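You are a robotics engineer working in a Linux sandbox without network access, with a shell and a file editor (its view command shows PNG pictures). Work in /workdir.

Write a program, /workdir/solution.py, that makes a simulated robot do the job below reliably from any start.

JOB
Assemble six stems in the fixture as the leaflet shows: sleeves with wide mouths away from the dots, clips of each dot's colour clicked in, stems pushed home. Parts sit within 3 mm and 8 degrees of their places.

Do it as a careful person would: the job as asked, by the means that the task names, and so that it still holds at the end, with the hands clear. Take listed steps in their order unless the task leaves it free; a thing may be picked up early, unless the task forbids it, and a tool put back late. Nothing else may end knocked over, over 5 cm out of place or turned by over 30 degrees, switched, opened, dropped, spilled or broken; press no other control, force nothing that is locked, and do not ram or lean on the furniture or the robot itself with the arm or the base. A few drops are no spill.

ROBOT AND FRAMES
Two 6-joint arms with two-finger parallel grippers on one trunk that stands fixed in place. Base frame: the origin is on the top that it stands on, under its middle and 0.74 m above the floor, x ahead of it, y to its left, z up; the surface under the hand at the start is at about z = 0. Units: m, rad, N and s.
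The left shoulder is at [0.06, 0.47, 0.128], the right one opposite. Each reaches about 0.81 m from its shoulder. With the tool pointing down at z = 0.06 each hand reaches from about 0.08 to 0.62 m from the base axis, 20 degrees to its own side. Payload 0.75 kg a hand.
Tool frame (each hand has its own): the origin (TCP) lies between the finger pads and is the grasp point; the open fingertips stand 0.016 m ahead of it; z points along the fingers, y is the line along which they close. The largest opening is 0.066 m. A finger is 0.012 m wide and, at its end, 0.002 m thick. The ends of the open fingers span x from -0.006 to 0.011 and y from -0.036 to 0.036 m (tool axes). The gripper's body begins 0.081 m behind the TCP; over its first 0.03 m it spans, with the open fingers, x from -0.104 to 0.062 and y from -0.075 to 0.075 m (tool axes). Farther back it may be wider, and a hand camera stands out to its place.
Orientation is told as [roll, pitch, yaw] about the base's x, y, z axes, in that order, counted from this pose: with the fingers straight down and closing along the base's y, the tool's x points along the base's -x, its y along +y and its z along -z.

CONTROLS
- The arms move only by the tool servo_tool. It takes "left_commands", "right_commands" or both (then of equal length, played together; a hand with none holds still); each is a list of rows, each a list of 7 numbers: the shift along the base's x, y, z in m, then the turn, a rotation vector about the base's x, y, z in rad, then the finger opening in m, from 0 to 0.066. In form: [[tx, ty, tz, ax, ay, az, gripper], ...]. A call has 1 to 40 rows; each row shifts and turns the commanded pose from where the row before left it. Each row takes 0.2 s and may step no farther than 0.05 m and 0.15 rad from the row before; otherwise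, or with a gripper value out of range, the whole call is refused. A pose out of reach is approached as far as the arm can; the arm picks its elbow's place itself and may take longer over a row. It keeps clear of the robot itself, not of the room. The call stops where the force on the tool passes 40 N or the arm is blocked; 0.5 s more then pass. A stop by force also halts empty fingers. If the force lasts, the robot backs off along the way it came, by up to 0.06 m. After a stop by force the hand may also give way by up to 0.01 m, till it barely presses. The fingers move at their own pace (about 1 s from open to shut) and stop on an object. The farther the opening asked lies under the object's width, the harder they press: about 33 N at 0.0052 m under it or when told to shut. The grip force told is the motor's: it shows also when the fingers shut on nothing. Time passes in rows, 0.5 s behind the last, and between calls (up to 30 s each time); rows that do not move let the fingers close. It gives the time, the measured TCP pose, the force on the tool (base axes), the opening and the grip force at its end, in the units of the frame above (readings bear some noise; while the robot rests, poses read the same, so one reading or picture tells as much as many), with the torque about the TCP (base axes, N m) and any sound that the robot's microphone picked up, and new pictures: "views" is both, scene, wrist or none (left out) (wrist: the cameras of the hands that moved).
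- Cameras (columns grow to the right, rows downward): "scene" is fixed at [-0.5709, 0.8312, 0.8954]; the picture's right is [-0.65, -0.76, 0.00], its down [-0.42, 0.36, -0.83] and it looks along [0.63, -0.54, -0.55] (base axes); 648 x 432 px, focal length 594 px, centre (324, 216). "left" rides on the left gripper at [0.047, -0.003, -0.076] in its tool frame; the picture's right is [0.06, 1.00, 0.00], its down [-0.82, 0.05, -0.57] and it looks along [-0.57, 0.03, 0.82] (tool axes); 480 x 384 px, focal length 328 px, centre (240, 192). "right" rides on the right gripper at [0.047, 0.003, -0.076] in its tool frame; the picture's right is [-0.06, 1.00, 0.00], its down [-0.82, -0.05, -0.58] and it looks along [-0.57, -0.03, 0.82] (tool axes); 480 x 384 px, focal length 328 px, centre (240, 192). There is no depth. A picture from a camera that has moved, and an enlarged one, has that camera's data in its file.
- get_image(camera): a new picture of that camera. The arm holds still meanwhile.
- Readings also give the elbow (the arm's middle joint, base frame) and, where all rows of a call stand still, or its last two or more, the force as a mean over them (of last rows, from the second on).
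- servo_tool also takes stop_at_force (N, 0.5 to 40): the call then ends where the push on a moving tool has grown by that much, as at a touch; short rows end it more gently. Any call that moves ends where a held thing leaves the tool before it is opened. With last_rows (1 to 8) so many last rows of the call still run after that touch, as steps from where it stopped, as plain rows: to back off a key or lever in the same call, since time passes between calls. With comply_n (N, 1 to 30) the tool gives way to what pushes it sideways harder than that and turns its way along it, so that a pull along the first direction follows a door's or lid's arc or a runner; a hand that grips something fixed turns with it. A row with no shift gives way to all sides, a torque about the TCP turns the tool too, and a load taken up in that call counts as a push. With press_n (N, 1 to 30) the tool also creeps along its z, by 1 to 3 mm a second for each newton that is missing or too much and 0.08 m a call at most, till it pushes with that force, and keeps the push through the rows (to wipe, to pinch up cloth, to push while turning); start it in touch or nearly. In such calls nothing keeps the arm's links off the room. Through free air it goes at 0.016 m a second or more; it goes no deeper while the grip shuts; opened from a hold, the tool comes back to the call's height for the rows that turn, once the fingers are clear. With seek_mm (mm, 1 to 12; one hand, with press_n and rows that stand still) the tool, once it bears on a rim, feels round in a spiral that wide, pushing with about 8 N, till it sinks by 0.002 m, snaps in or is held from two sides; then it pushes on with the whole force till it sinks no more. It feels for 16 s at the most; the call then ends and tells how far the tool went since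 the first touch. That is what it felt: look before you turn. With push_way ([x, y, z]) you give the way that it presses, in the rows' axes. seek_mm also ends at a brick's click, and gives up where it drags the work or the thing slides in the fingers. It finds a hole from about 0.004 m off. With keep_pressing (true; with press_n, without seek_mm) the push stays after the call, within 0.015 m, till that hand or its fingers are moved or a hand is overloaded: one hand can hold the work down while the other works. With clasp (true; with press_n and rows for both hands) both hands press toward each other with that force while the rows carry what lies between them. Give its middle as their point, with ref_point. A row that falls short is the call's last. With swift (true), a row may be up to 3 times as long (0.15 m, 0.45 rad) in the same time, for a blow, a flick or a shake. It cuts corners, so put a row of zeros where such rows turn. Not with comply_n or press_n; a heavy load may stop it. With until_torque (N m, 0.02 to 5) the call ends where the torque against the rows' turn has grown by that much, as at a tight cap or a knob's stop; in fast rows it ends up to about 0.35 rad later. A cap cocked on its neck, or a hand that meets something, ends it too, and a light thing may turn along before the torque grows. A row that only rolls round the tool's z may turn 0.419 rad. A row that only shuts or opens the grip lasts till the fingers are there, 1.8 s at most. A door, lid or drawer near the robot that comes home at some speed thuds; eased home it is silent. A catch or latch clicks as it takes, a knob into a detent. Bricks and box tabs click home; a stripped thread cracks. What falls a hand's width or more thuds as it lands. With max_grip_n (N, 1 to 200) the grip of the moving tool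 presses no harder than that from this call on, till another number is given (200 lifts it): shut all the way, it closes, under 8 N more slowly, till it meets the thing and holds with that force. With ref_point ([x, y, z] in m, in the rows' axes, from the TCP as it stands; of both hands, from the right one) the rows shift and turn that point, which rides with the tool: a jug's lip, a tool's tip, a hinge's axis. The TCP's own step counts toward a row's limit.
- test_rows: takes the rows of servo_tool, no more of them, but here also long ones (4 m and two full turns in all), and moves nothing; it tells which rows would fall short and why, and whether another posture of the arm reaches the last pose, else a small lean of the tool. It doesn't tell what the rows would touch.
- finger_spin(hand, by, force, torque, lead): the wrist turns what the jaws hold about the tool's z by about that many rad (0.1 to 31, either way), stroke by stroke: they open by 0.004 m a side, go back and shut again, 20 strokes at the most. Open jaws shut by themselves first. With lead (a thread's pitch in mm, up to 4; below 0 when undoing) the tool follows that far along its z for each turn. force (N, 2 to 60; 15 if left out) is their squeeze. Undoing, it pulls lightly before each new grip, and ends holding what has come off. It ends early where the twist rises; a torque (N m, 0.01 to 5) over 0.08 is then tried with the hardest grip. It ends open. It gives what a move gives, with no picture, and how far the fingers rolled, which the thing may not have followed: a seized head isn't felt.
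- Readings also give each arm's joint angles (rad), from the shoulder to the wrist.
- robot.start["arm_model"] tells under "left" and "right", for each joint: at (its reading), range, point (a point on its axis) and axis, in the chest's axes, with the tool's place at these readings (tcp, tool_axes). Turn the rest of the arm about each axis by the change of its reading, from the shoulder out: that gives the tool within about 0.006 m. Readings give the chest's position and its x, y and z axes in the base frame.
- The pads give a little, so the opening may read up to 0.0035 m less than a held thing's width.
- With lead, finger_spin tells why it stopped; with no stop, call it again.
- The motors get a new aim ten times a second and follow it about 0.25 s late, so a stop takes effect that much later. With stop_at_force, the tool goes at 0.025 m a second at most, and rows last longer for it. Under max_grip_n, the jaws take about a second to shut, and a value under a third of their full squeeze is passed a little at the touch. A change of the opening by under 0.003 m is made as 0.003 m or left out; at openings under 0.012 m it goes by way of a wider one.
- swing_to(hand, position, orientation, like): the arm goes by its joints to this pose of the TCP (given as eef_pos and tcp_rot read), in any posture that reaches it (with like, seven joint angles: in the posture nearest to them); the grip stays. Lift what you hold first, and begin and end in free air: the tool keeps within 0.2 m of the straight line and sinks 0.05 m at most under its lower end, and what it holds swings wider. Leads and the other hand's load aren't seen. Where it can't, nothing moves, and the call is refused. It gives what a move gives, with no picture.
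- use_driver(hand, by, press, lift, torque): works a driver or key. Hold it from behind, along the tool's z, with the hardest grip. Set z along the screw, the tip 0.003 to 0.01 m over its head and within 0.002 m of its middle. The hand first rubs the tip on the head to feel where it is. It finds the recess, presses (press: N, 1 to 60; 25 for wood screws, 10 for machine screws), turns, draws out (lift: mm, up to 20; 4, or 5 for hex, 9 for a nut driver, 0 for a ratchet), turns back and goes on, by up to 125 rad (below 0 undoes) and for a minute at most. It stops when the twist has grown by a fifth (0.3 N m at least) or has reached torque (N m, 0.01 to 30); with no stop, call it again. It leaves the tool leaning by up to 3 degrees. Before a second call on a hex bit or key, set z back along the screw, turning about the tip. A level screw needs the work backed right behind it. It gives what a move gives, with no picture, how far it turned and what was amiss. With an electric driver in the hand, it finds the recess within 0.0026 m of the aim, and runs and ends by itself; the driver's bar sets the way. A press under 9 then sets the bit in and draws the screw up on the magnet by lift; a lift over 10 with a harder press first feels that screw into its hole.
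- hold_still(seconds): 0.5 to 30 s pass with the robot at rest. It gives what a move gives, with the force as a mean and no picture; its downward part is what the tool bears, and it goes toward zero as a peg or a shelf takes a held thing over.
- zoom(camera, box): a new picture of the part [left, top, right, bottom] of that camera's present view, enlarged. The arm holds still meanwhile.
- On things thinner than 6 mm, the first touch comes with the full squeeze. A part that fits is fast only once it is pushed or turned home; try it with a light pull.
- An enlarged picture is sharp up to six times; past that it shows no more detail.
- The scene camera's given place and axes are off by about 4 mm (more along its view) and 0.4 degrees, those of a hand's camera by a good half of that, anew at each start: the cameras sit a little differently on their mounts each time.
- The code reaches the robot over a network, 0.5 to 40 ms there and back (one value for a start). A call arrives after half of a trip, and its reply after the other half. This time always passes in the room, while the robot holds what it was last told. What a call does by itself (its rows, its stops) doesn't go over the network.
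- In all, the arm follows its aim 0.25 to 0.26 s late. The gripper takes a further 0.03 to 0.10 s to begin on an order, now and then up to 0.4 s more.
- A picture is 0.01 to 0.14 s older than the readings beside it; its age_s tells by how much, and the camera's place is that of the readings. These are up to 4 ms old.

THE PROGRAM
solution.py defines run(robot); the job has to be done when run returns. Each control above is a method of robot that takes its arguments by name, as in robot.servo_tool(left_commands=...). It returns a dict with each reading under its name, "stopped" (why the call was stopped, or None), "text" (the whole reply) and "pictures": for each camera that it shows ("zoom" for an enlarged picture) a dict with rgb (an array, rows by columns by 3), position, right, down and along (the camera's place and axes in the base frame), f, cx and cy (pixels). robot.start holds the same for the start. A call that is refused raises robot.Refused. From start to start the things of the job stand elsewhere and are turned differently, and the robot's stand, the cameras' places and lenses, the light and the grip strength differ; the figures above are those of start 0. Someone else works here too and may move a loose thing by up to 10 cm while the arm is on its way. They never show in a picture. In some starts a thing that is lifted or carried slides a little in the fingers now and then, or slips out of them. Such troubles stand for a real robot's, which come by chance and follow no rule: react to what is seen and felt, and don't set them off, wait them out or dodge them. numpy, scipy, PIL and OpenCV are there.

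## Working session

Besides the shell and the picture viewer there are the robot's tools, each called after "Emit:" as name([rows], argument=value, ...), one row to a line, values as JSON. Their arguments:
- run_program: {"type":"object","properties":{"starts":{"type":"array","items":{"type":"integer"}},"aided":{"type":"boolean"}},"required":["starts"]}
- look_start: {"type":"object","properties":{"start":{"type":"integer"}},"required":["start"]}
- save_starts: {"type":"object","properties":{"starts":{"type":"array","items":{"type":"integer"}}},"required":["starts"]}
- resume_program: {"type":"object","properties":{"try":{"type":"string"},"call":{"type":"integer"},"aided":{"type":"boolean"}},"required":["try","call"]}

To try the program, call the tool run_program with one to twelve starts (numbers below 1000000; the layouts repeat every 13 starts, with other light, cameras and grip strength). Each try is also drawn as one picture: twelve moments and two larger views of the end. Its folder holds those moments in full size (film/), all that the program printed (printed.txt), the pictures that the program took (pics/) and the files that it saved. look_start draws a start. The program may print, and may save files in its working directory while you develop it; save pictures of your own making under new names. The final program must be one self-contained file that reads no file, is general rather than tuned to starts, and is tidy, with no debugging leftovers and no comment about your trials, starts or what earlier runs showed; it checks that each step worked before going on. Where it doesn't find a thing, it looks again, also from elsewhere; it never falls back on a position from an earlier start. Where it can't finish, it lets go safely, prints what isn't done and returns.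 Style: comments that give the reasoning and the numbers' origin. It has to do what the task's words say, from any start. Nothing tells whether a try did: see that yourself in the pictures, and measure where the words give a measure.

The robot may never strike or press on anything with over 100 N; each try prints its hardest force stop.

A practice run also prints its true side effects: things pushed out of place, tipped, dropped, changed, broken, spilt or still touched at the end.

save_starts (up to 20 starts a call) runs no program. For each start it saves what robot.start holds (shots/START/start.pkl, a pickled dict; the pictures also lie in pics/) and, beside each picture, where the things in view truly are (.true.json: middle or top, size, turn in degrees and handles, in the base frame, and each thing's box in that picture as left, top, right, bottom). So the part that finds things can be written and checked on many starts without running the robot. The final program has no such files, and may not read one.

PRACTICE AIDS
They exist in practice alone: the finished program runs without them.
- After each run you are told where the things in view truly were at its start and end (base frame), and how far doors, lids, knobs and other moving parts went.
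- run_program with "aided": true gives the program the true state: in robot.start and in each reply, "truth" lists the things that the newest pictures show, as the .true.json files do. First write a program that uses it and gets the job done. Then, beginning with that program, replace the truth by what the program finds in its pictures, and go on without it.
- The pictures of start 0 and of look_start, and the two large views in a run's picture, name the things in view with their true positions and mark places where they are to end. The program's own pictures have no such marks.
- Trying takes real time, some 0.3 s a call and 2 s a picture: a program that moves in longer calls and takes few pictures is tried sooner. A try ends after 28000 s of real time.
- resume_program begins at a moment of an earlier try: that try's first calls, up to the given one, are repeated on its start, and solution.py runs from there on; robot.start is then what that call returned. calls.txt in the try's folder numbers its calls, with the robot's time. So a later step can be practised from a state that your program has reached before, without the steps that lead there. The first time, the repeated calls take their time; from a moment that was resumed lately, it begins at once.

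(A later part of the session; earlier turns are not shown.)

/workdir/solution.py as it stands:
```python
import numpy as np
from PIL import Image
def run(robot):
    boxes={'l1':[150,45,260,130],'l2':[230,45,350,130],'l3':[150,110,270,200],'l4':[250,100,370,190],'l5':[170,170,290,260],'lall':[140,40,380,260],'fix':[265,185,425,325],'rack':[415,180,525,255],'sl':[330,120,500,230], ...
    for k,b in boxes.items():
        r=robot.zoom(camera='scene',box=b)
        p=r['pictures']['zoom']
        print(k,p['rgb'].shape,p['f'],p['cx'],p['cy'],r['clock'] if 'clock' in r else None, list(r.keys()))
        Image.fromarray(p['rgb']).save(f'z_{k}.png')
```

View /workdir/tmp/a.png

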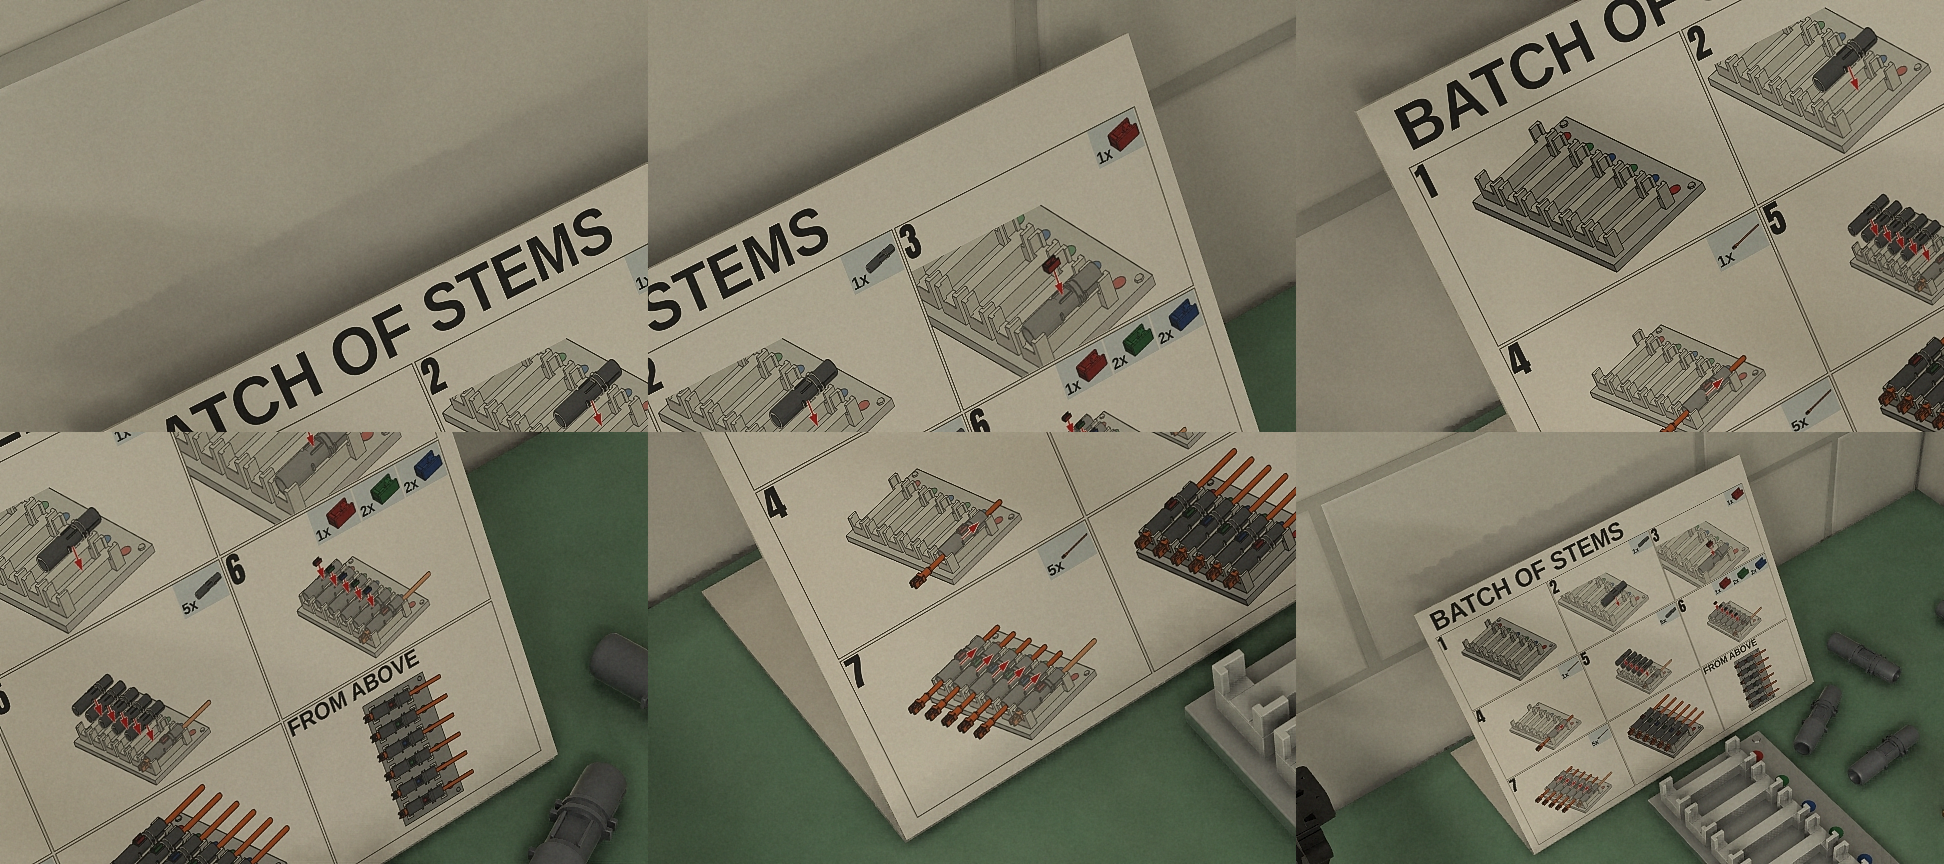

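View /workdir/tmp/b.png

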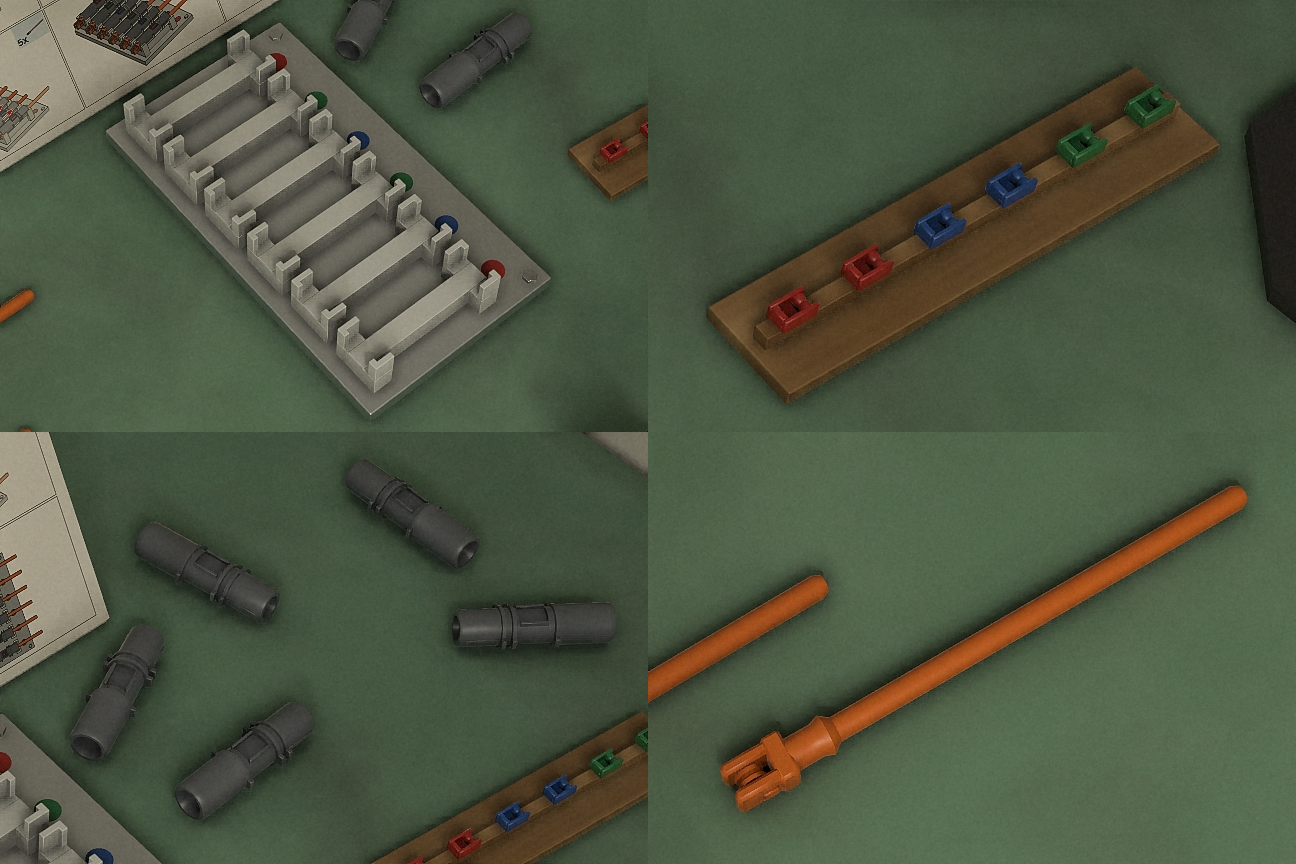

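View /workdir/runs/002_start7/film.png

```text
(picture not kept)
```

```bash
cd /workdir; cat > tmp/lib0.py <<'E'
import numpy as np, pickle, time
from PIL import Image
from scipy.spatial.transform import Rotation as Rot
R0=np.diag([-1.,1.,-1.])
def rpy(r,p,y): return Rot.from_euler('xyz',[r,p,y]).as_matrix()@R0
class B:
    def __init__(s,robot):
        s.r=robot; s.last=dict(robot.start); s.log=[]; s.n=0
        s.g={h:robot.start[h+'_gripper_width'] for h in('left','right')}
    def pose(s,h): return np.array(s.last[h+'_eef_pos']), rpy(*s.last[h+'_tcp_rot'])
    def call(s,**k):
        k.setdefault('views','none')
        r=s.r.servo_tool(**k); s.last.update(r)
        return r
    def rel(s,h,d,rv=(0,0,0),g=None,step=0.04,astep=0.12,hold=0,**k):
        if g is not None: s.g[h]=g
        d=np.array(d,float); rv=np.array(rv,float)
        n=max(1,int(np.ceil(max(np.linalg.norm(d)/step,np.linalg.norm(rv)/astep))))
        rows=[[*map(float,d/n),*map(float,rv/n),min(s.g[h],0.066)]]*n+[[0,0,0,0,0,0,min(s.g[h],0.066)]]*hold
        for i in range(0,len(rows),40):
            r=s.call(**{h+'_commands':rows[i:i+40]},**k)
            if r['stopped']: print('STOP',r['stopped']); break
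        return r
    def go(s,h,p,R,**k):
        p0,Ra=s.pose(h)
        r=s.rel(h,np.array(p)-p0,Rot.from_matrix(R@Ra.T).as_rotvec(),**k)
        p1,Rb=s.pose(h)
        print(h,'go',np.round(p,4),'err mm',np.round((p1-p)*1000,1),'deg',np.round(np.degrees(Rot.from_matrix(Rb@R.T).as_rotvec()),2),'F',s.last[h+'_force'],'t',s.last['clock'])
        return r
    def snap(s,cam,name,box=None):
        r=s.r.get_image(camera=cam) if box is None else s.r.zoom(camera=cam,box=box)
        p=list(r['pictures'].values())[0]
        Image.fromarray(p['rgb']).save(name+'.png')
        d=dict(p); d['state']={k:v for k,v in s.last.items() if k not in('pictures','text')}; d['truth']=r.get('truth')
        pickle.dump(d,open(name+'.pkl','wb'))
        return p
E
cat tmp/lib0.py > solution.py; cat >> solution.py <<'E'
def run(robot):
    b=B(robot); t=time.time()
    d=np.radians
    r=b.go('left',[0.33,0.05,0.22],rpy(0,0,0)); print(r['text'])
    b.go('left',[0.33,0.05,0.22],rpy(0,0,0))
    b.go('left',[0.33,0.05,0.22],rpy(0,0,0))
    b.go('left',[0.40,0.02,0.20],rpy(0,d(-25),0))
    b.snap('left','leaf')
    for i,bx in enumerate([[120,0,360,192],[120,96,280,224],[200,96,360,224],[120,190,280,318],[200,190,360,318]]):
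        b.snap('left',f'leaf{i}',bx)
    b.go('left',[0.28,0.02,0.2],rpy(0,d(25),0))
    b.snap('left','top')
    b.go('left',[0.30,0.10,0.12],rpy(0,0,d(-90)))
    b.snap('left','fixl')
    b.go('right',[0.203,-0.281,0.12],rpy(0,0,d(84)))
    b.snap('right','rack')
    b.go('right',[0.203,-0.281,0.06],rpy(0,0,d(84)))
    b.snap('right','rack2')
    b.snap('right','rack3',[160,20,320,148])
    b.go('right',[0.34,-0.191,0.08],rpy(0,0,d(93)))
    b.snap('right','sl')
    b.snap('right','sl2',[120,0,360,192])
    print(time.time()-t)
E
```

```text
(no output)
```

Emit:
run_program(starts=[7], aided=true)

```text
start 7: the program ran to its end; ended at 18 s after 22 calls; force stops 0; side effects: none; picture: runs/003_start7/film.png
truly, at the start (base frame, m): large grey sleeve middle [0.34, -0.191, 0.013], turned -87.0 degrees; thick orange stem middle [0.214, 0.333, 0.006], turned -96.0 degrees; large grey sleeve middle [0.303, -0.414, 0.013], turned 54.0 degrees; thick orange stem middle [0.147, 0.191, 0.006], turned -97.0 degrees; large grey sleeve middle [0.426, -0.428, 0.013], turned 1.0 degrees; thick orange stem middle [0.291, 0.358, 0.006], turned -86.0 degrees; large grey sleeve middle [-0.004, -0.236, 0.013], turned 74.0 degrees; thick orange stem middle [0.34, 0.399, 0.006], turned -94.0 degrees; large grey sleeve middle [0.432, -0.166, 0.013], turned -64.0 degrees; thick orange stem middle [0.385, 0.297, 0.006], turned -89.0 degrees; large grey sleeve middle [0.473, -0.281, 0.013], turned -168.0 degrees; thick orange stem middle [0.489, 0.413, 0.006], turned -91.0 degrees; red clip middle [0.211, -0.205, 0.02], turned -96.0 degrees; blue clip middle [0.203, -0.281, 0.02], turned -96.0 degrees; green clip middle [0.194, -0.357, 0.02], turned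 -96.0 degrees; blue clip middle [0.198, -0.319, 0.02], turned -96.0 degrees
truly, at the end (base frame, m): large grey sleeve middle [0.34, -0.191, 0.013], turned -87.0 degrees; thick orange stem middle [0.214, 0.333, 0.006], turned -96.0 degrees; large grey sleeve middle [0.303, -0.414, 0.013], turned 54.0 degrees; thick orange stem middle [0.147, 0.191, 0.006], turned -97.0 degrees; large grey sleeve middle [0.426, -0.428, 0.013], turned 1.0 degrees; thick orange stem middle [0.291, 0.358, 0.006], turned -86.0 degrees; large grey sleeve middle [-0.004, -0.236, 0.013], turned 74.0 degrees; thick orange stem middle [0.34, 0.399, 0.006], turned -94.0 degrees; large grey sleeve middle [0.432, -0.166, 0.013], turned -64.0 degrees; thick orange stem middle [0.385, 0.297, 0.006], turned -89.0 degrees; large grey sleeve middle [0.473, -0.281, 0.013], turned -168.0 degrees; thick orange stem middle [0.489, 0.413, 0.006], turned -91.0 degrees; red clip middle [0.211, -0.205, 0.02], turned -96.0 degrees; blue clip middle [0.203, -0.281, 0.02], turned -96.0 degrees; green clip middle [0.194, -0.357, 0.02], turned -96.0 degrees; blue clip middle [0.198, -0.319, 0.02], turned -96.0 degrees
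left go [0.33 0.05 0.22] err mm [ 0.   3.  -3.5] deg [ 1.09 -0.23 -0.11] F [-6.5, 11.3, -5.8] t 2.8
clock: 2.8
left_eef_pos: [0.33, 0.053, 0.2165]
left_tcp_rot: [0.019, -0.004, -0.002]
left_force: [-6.5, 11.3, -5.8]
left_torque: [-0.1, 0.04, -0.06]
left_gripper_width: 0.0659
left_grasp_force: 0.1
left_joint angles: [1.002, 0.543, 0.0, 0.819, -0.012, 1.794, 0.997]
left_elbow: [0.171, 0.2959, 0.354]
right_eef_pos: [0.2671, -0.387, 0.2891]
right_tcp_rot: [-0.008, 0.016, 0.0]
right_force: [-0.6, -0.7, -0.8]
right_torque: [0.05, -0.03, 0.06]
right_gripper_width: 0.0659
right_grasp_force: 0.1
right_joint angles: [0.382, -0.415, 0.0, 1.778, -0.002, 1.798, 0.38]
right_elbow: [-0.002, -0.4949, 0.427]
left joints allow a turn about the tool's z of: [4.014, -1.92]
chest position: [0.0, 0.0001, 0.1278]
chest axes: [[1.0, 0.0, 0.0], [0.0, 1.0, 0.0], [0.0, 0.0, 1.0]]
left go [0.33 0.05 0.22] err mm [ 0.9 -0.1  0.1] deg [ 0.52 -0.4  -0.11] F [-7.1, 12.1, -6.0] t 3.6
left go [0.33 0.05 0.22] err mm [ 0.  -3.5 -1.1] deg [-0.4   0.11  0.11] F [5.4, -7.5, 4.8] t 4.3
left go [0.4  0.02 0.2 ] err mm [-1.6  2.2  5. ] deg [-0.52  0.36 -0.3 ] F [1.8, -2.2, 2.7] t 5.6
left go [0.28 0.02 0.2 ] err mm [-0.3 -2.1 -2. ] deg [ 0.89 -0.93  0.17] F [-8.3, 11.4, -5.5] t 8.3
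left go [0.3  0.1  0.12] err mm [-2.   0.  -5.8] deg [ 1.44  2.4  -0.15] F [4.5, -7.9, 0.7] t 11.8
right go [ 0.203 -0.281  0.12 ] err mm [ 1.4 -2.4  2.4] deg [ 0.44  0.35 -0.58] F [0.5, -0.3, 2.7] t 15.0
right go [ 0.203 -0.281  0.06 ] err mm [0.1 0.1 0.1] deg [0.54 0.23 0.11] F [0.2, 0.0, 1.8] t 16.1
right go [ 0.34  -0.191  0.08 ] err mm [-6.9 -1.7 -4.4] deg [-0.96  0.69  0.5 ] F [-5.5, -3.1, -1.2] t 17.8
9.973927974700928
```

```bash
cd /workdir; cat > tmp/grid.py <<'E'
import sys,cv2,numpy as np,glob
# usage: grid.py out cols scale files...
out,cols,sc=sys.argv[1],int(sys.argv[2]),float(sys.argv[3])
L=[]
for f in sys.argv[4:]:
    im=cv2.imread(f); im=cv2.resize(im,(int(480*sc),int(480*sc*im.shape[0]/im.shape[1])),interpolation=cv2.INTER_CUBIC if sc*480>im.shape[1] else cv2.INTER_AREA)
    c=np.zeros((int(384*sc),int(480*sc),3),np.uint8); h=min(c.shape[0],im.shape[0]); c[:h]=im[:h]
    cv2.putText(c,f.split('/')[-1][:-4],(4,14),0,0.5,(0,255,255),1); L.append(c)
while len(L)%cols: L.append(np.zeros_like(L[0]))
cv2.imwrite(out,np.vstack([np.hstack(L[i:i+cols]) for i in range(0,len(L),cols)]))
E
d=runs/003_start7; python3 tmp/grid.py tmp/a.png 3 1.2 $d/leaf.png $d/leaf?.png;  python3 tmp/grid.py tmp/b.png 4 1 $d/top.png $d/fixl.png $d/rack*.png $d/sl*.png
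```

```text
(no output)
```

View /workdir/tmp/a.png

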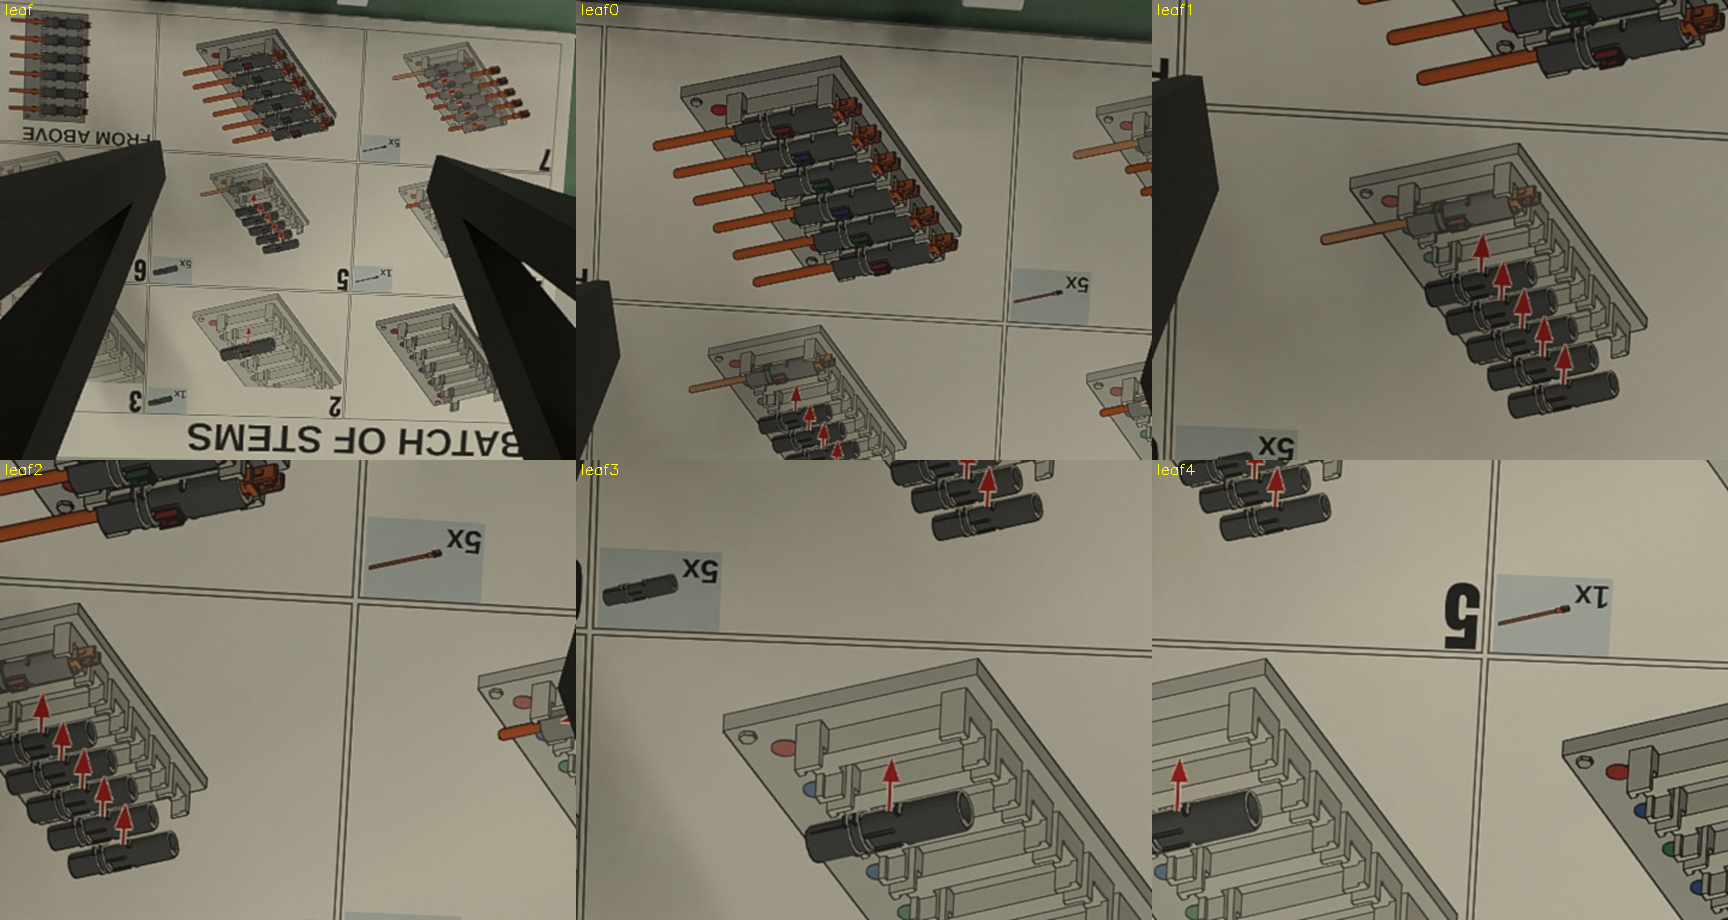

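View /workdir/tmp/b.png

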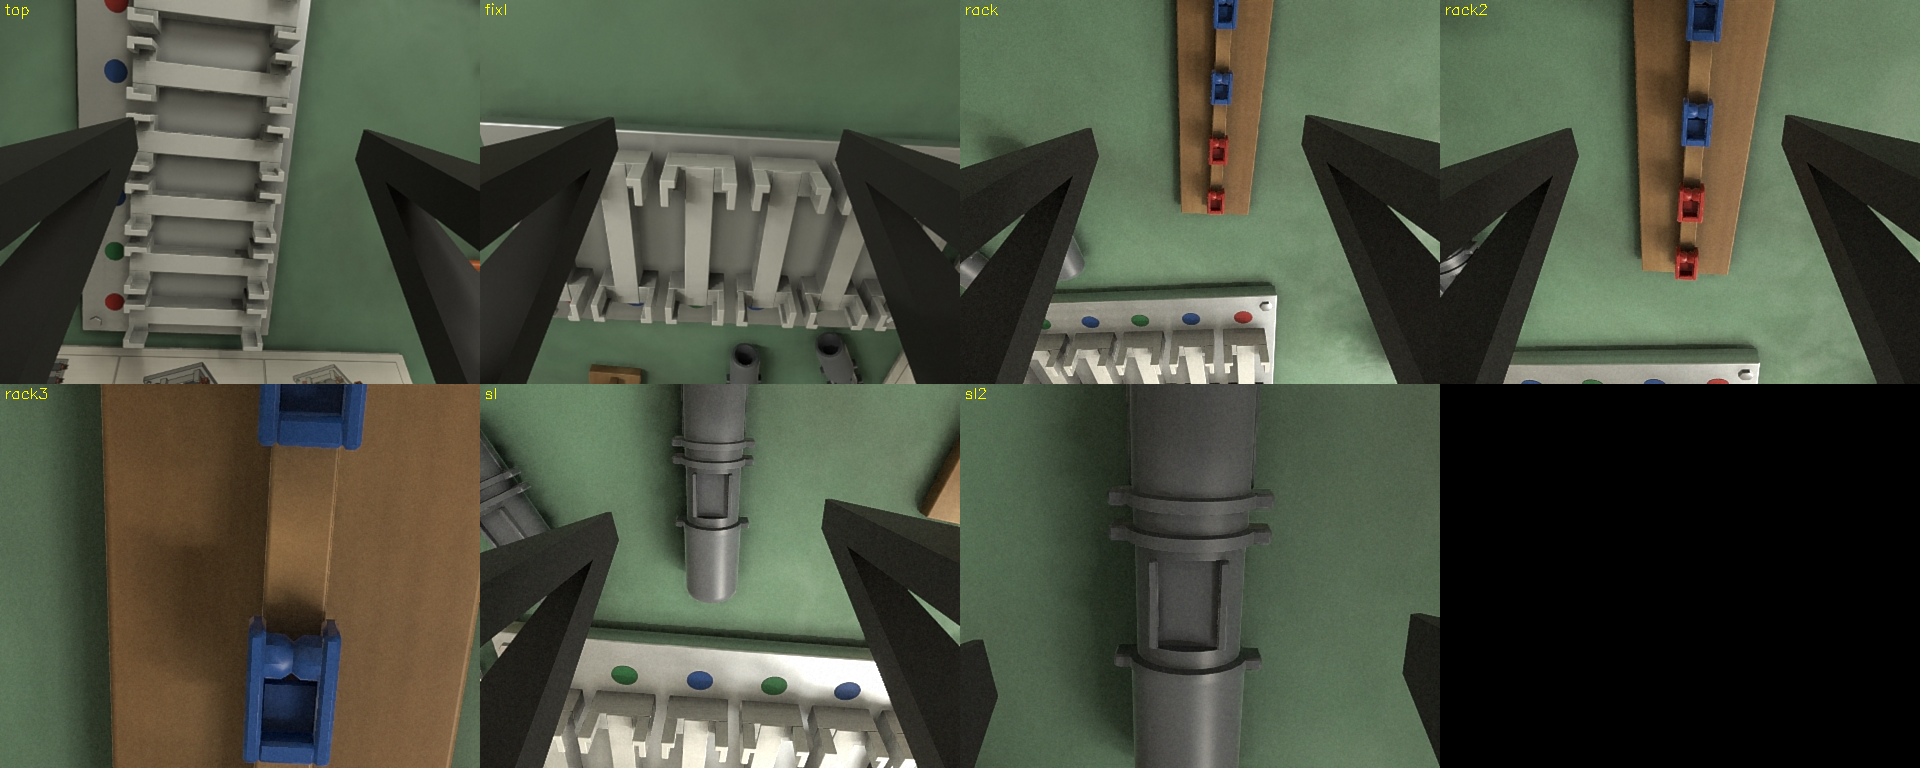

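```bash
cd /workdir; cat tmp/lib0.py > solution.py; cat >> solution.py <<'E'
def run(robot):
    b=B(robot); t=time.time()
    d=np.radians
    b.go('left',[0.40,0.02,0.20],rpy(0,d(-25),0))
    b.snap('left','leaf')
    for i,bx in enumerate([[0,0,100,80],[0,40,100,120],[150,15,290,127],[200,20,280,84],[320,20,450,124],[380,40,460,104]]):
        b.snap('left',f'leafa{i}',bx)
    b.go('left',[0.42,-0.12,0.22],rpy(0,d(-35),0))
    b.snap('left','leafb')
    for i,bx in enumerate([[160,0,320,128],[160,80,320,208],[160,160,320,288],[160,250,320,378]]):
        b.snap('left',f'leafb{i}',bx)
    print(time.time()-t)
E
```

```text
(no output)
```

Emit:
run_program(starts=[7])

```text
start 7: the program ran to its end; ended at 5 s after 14 calls; force stops 0; side effects: none; picture: runs/004_start7/film.png
truly, at the start (base frame, m): large grey sleeve middle [0.34, -0.191, 0.013], turned -87.0 degrees; thick orange stem middle [0.214, 0.333, 0.006], turned -96.0 degrees; large grey sleeve middle [0.303, -0.414, 0.013], turned 54.0 degrees; thick orange stem middle [0.147, 0.191, 0.006], turned -97.0 degrees; large grey sleeve middle [0.426, -0.428, 0.013], turned 1.0 degrees; thick orange stem middle [0.291, 0.358, 0.006], turned -86.0 degrees; large grey sleeve middle [-0.004, -0.236, 0.013], turned 74.0 degrees; thick orange stem middle [0.34, 0.399, 0.006], turned -94.0 degrees; large grey sleeve middle [0.432, -0.166, 0.013], turned -64.0 degrees; thick orange stem middle [0.385, 0.297, 0.006], turned -89.0 degrees; large grey sleeve middle [0.473, -0.281, 0.013], turned -168.0 degrees; thick orange stem middle [0.489, 0.413, 0.006], turned -91.0 degrees; red clip middle [0.211, -0.205, 0.02], turned -96.0 degrees; blue clip middle [0.203, -0.281, 0.02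], turned -96.0 degrees; green clip middle [0.194, -0.357, 0.02], turned -96.0 degrees; blue clip middle [0.198, -0.319, 0.02], turned -96.0 degrees
truly, at the end (base frame, m): large grey sleeve middle [0.34, -0.191, 0.013], turned -87.0 degrees; thick orange stem middle [0.214, 0.333, 0.006], turned -96.0 degrees; large grey sleeve middle [0.303, -0.414, 0.013], turned 54.0 degrees; thick orange stem middle [0.147, 0.191, 0.006], turned -97.0 degrees; large grey sleeve middle [0.426, -0.428, 0.013], turned 1.0 degrees; thick orange stem middle [0.291, 0.358, 0.006], turned -86.0 degrees; large grey sleeve middle [-0.004, -0.236, 0.013], turned 74.0 degrees; thick orange stem middle [0.34, 0.399, 0.006], turned -94.0 degrees; large grey sleeve middle [0.432, -0.166, 0.013], turned -64.0 degrees; thick orange stem middle [0.385, 0.297, 0.006], turned -89.0 degrees; large grey sleeve middle [0.473, -0.281, 0.013], turned -168.0 degrees; thick orange stem middle [0.489, 0.413, 0.006], turned -91.0 degrees; red clip middle [0.211, -0.205, 0.02], turned -96.0 degrees; blue clip middle [0.203, -0.281, 0.02], turned -96.0 degrees; green clip middle [0.194, -0.357, 0.02], turned -96.0 degrees; blue clip middle [0.198, -0.319, 0.02], turned -96.0 degrees
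left go [0.4  0.02 0.2 ] err mm [-2.5  2.7 -7. ] deg [ 1.46  0.18 -0.36] F [-5.7, 11.3, -4.4] t 2.9
left go [ 0.42 -0.12  0.22] err mm [-14.1 103.6 -25.9] deg [1.68 7.89 0.18] F [-3.0, 5.7, -1.4] t 4.6
5.095717430114746
```

```bash
cd /workdir; d=runs/004_start7; python3 -c "
import cv2,glob
for f in glob.glob('$d/leaf*.png'):
    im=cv2.imread(f); im=cv2.rotate(im,cv2.ROTATE_180); im=cv2.convertScaleAbs(im,alpha=1.6); cv2.imwrite('tmp/'+f.split('/')[-1],im)
"; python3 tmp/grid.py tmp/a.png 3 1.3 tmp/leafa?.png;  python3 tmp/grid.py tmp/b.png 3 1.3 tmp/leafb*.png
```

```text
(no output)
```

View /workdir/tmp/a.png

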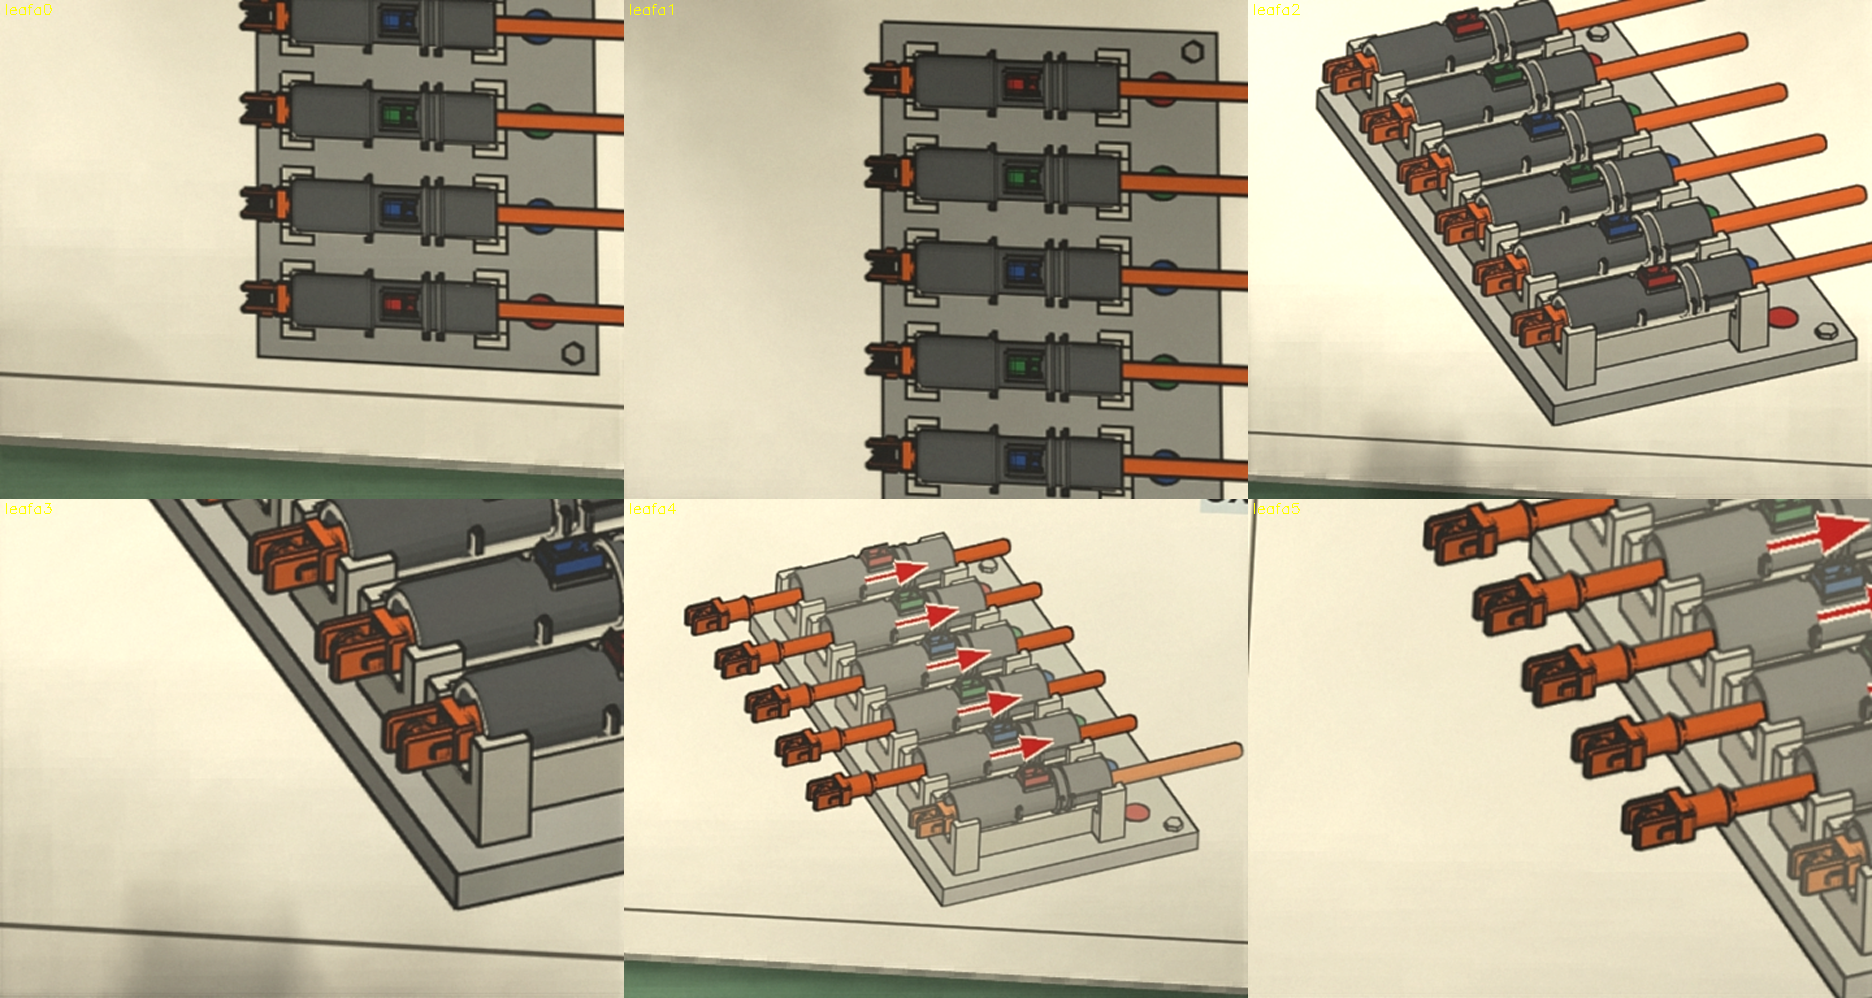

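View /workdir/tmp/b.png

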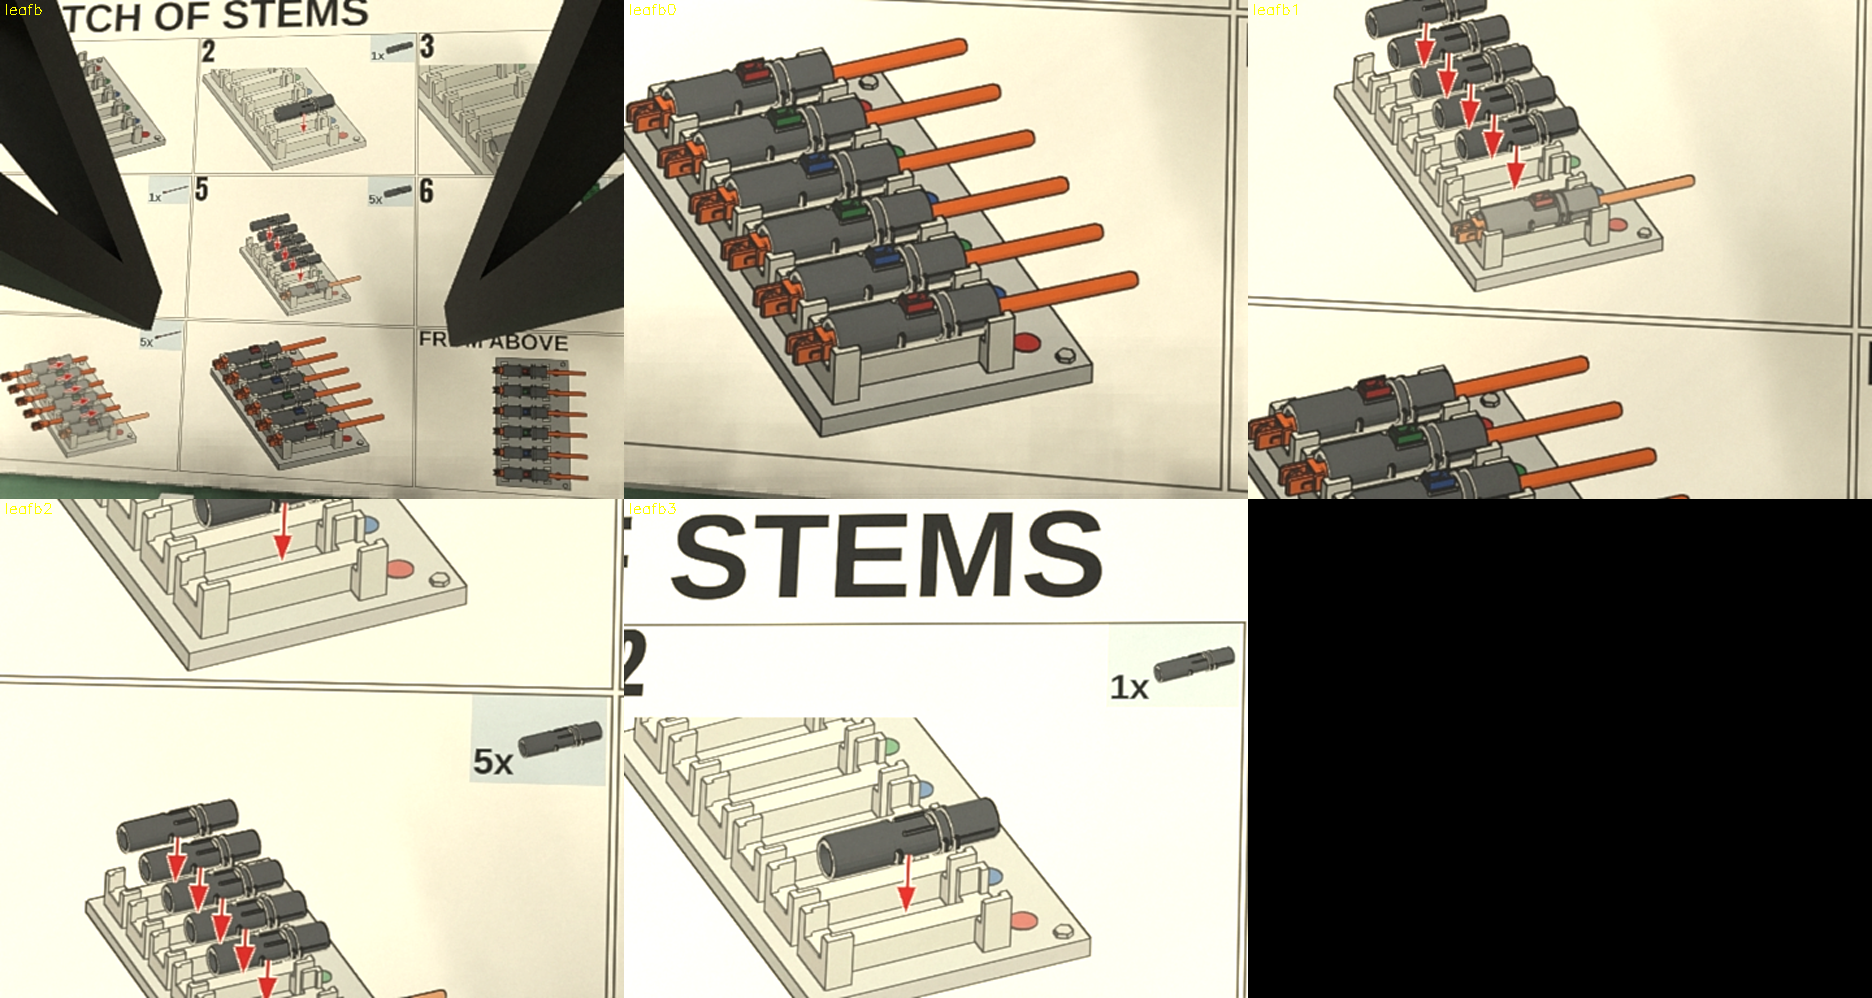

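```bash
cd /workdir; cat > tmp/lay.py <<'E'
import json,numpy as np,cv2,pickle
S=0.45
tiles=[]
for i in range(13):
    T={}
    for c in['scene','left','right']:
        for t in json.load(open(f'shots/{i}/pics/000_{c}.true.json'))['things']:
            T[(t['name'],tuple(t['centre']))]=t
    im=np.full((400,560,3),255,np.uint8)
    f=lambda x,y:(int(280-y*1000*S),int(340-x*1000*S))
    for sh in(0.47,-0.47): cv2.circle(im,f(0.06,sh),int(100*S),(0,0,0),1)
    cv2.circle(im,f(0,0),int(50*S),(0,0,0),1)
    print(i,{(t['name'],tuple(t['size']),t['tilt']) for t in T.values()},len(T))
    for t in T.values():
        x,y,_=t['centre'];a=np.radians(t['yaw']);L=t['size'][0]/2
        col={'sleeve':(90,90,90),'stem':(0,120,255)}.get(t['name'].split()[-1],(255,0,0))
        cv2.line(im,f(x-L*np.cos(a),y-L*np.sin(a)),f(x+L*np.cos(a),y+L*np.sin(a)),col,int(t['size'][1]*1000*S*.8))
        cv2.circle(im,f(x-L*np.cos(a),y-L*np.sin(a)),3,(0,0,255),-1)
    cv2.putText(im,str(i),(10,30),0,1,(0,0,0),2); cv2.rectangle(im,(0,0),(559,399),(0,0,0))
    tiles.append(im)
    s=pickle.load(open(f'shots/{i}/start.pkl','rb'))
    print('   ',[(t['name'][:3],t['centre'][:2],t['yaw']) for t in T.values() if 'clip' in t['name']], s['pictures']['left']['f'],s['pictures']['right']['f'],s['pictures']['scene']['f'])
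while len(tiles)%4: tiles.append(tiles[0]*0)
cv2.imwrite('tmp/a.png',cv2.resize(np.vstack([np.hstack(tiles[i:i+4]) for i in range(0,16,4)]),None,fx=.85,fy=.85,interpolation=cv2.INTER_AREA))
E
python3 tmp/lay.py
```

```text
0 {('red clip', (0.017, 0.011, 0.008), 0), ('thick orange stem', (0.216, 0.017, 0.013), 1), ('blue clip', (0.017, 0.011, 0.008), 0), ('large grey sleeve', (0.102, 0.034, 0.025), 0), ('green clip', (0.017, 0.011, 0.008), 0)} 16
    [('red', [0.255, -0.164], -93.0), ('blu', [0.251, -0.24], -93.0), ('gre', [0.247, -0.316], -93.0), ('blu', [0.249, -0.278], -93.0)] 328.4 328.4 593.5
1 {('red clip', (0.017, 0.011, 0.008), 0), ('thick orange stem', (0.216, 0.017, 0.013), 1), ('blue clip', (0.017, 0.011, 0.008), 0), ('large grey sleeve', (0.102, 0.034, 0.025), 0), ('green clip', (0.017, 0.011, 0.008), 0)} 16
    [('red', [0.242, -0.184], -92.0), ('blu', [0.239, -0.26], -92.0), ('gre', [0.236, -0.335], -92.0), ('blu', [0.237, -0.297], -92.0)] 328.4 328.4 593.5
2 {('thick orange stem', (0.216, 0.017, 0.013), 1), ('clip board', (0.23, 0.05, 0.016), 0), ('large grey sleeve', (0.102, 0.034, 0.025), 0), ('cordless inspection lamp', (0.17, 0.374, 0.456), 0)} 14
    [('cli', [0.207, -0.294], -91.0)] 328.4 328.4 593.5
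3 {('thick orange stem', (0.216, 0.017, 0.013), 1), ('clip board', (0.23, 0.05, 0.016), 0), ('large grey sleeve', (0.102, 0.034, 0.025), 0)} 13
    [('cli', [0.147, -0.288], -70.0)] 328.4 328.4 458.7
4 {('red clip', (0.017, 0.011, 0.008), 0), ('thick orange stem', (0.216, 0.017, 0.013), 1), ('blue clip', (0.017, 0.011, 0.008), 0), ('large grey sleeve', (0.102, 0.034, 0.025), 0), ('green clip', (0.017, 0.011, 0.008), 0)} 16
    [('red', [0.183, -0.178], -93.0), ('gre', [0.175, -0.329], -93.0), ('blu', [0.177, -0.291], -93.0), ('red', [0.181, -0.216], -93.0)] 328.4 328.4 499.2
5 {('red clip', (0.017, 0.011, 0.008), 0), ('thick orange stem', (0.216, 0.017, 0.013), 1), ('blue clip', (0.017, 0.011, 0.008), 0), ('large grey sleeve', (0.102, 0.034, 0.025), 0), ('green clip', (0.017, 0.011, 0.008), 0)} 16
    [('red', [0.187, -0.164], -100.0), ('blu', [0.173, -0.239], -100.0), ('gre', [0.16, -0.314], -100.0), ('blu', [0.167, -0.276], -100.0)] 328.4 328.4 521.4
6 {('thick orange stem', (0.216, 0.017, 0.013), 1), ('clip board', (0.23, 0.05, 0.016), 0), ('large grey sleeve', (0.102, 0.034, 0.025), 0), ('cordless inspection lamp', (0.17, 0.374, 0.456), 0)} 14
    [('cli', [0.215, -0.249], -88.0)] 328.4 328.4 593.5
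7 {('red clip', (0.017, 0.011, 0.008), 0), ('thick orange stem', (0.216, 0.017, 0.013), 1), ('blue clip', (0.017, 0.011, 0.008), 0), ('large grey sleeve', (0.102, 0.034, 0.025), 0), ('green clip', (0.017, 0.011, 0.008), 0)} 16
    [('red', [0.211, -0.205], -96.0), ('blu', [0.203, -0.281], -96.0), ('gre', [0.194, -0.357], -96.0), ('blu', [0.198, -0.319], -96.0)] 328.4 328.4 546.6
8 {('thick orange stem', (0.216, 0.017, 0.013), 1), ('clip board', (0.23, 0.05, 0.016), 0), ('large grey sleeve', (0.102, 0.034, 0.025), 0), ('cordless inspection lamp', (0.17, 0.374, 0.456), 0)} 14
    [('cli', [0.211, -0.293], -87.0)] 328.4 328.4 593.5
9 {('thick orange stem', (0.216, 0.017, 0.013), 1), ('clip board', (0.23, 0.05, 0.016), 0), ('large grey sleeve', (0.102, 0.034, 0.025), 0), ('cordless inspection lamp', (0.17, 0.374, 0.456), 0)} 14
    [('cli', [0.25, -0.268], -93.0)] 328.4 328.4 593.5
10 {('thick orange stem', (0.216, 0.017, 0.013), 1), ('clip board', (0.23, 0.05, 0.016), 0), ('large grey sleeve', (0.102, 0.034, 0.025), 0)} 13
    [('cli', [0.171, -0.3], -80.0)] 328.4 328.4 453.1
11 {('red clip', (0.017, 0.011, 0.008), 0), ('thick orange stem', (0.216, 0.017, 0.013), 1), ('blue clip', (0.017, 0.011, 0.008), 0), ('large grey sleeve', (0.102, 0.034, 0.025), 0), ('clip board', (0.23, 0.05, 0.016), 0)} 16
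    [('red', [0.201, -0.223], -89.0), ('blu', [0.202, -0.299], -89.0), ('red', [0.201, -0.261], -89.0), ('cli', [0.202, -0.318], -89.0)] 328.4 328.4 543.5
12 {('thick orange stem', (0.216, 0.017, 0.013), 1), ('clip board', (0.23, 0.05, 0.016), 0), ('large grey sleeve', (0.102, 0.034, 0.025), 0), ('cordless inspection lamp', (0.17, 0.374, 0.456), 0)} 14
    [('cli', [0.146, -0.231], -73.0)] 328.4 328.4 593.5
```

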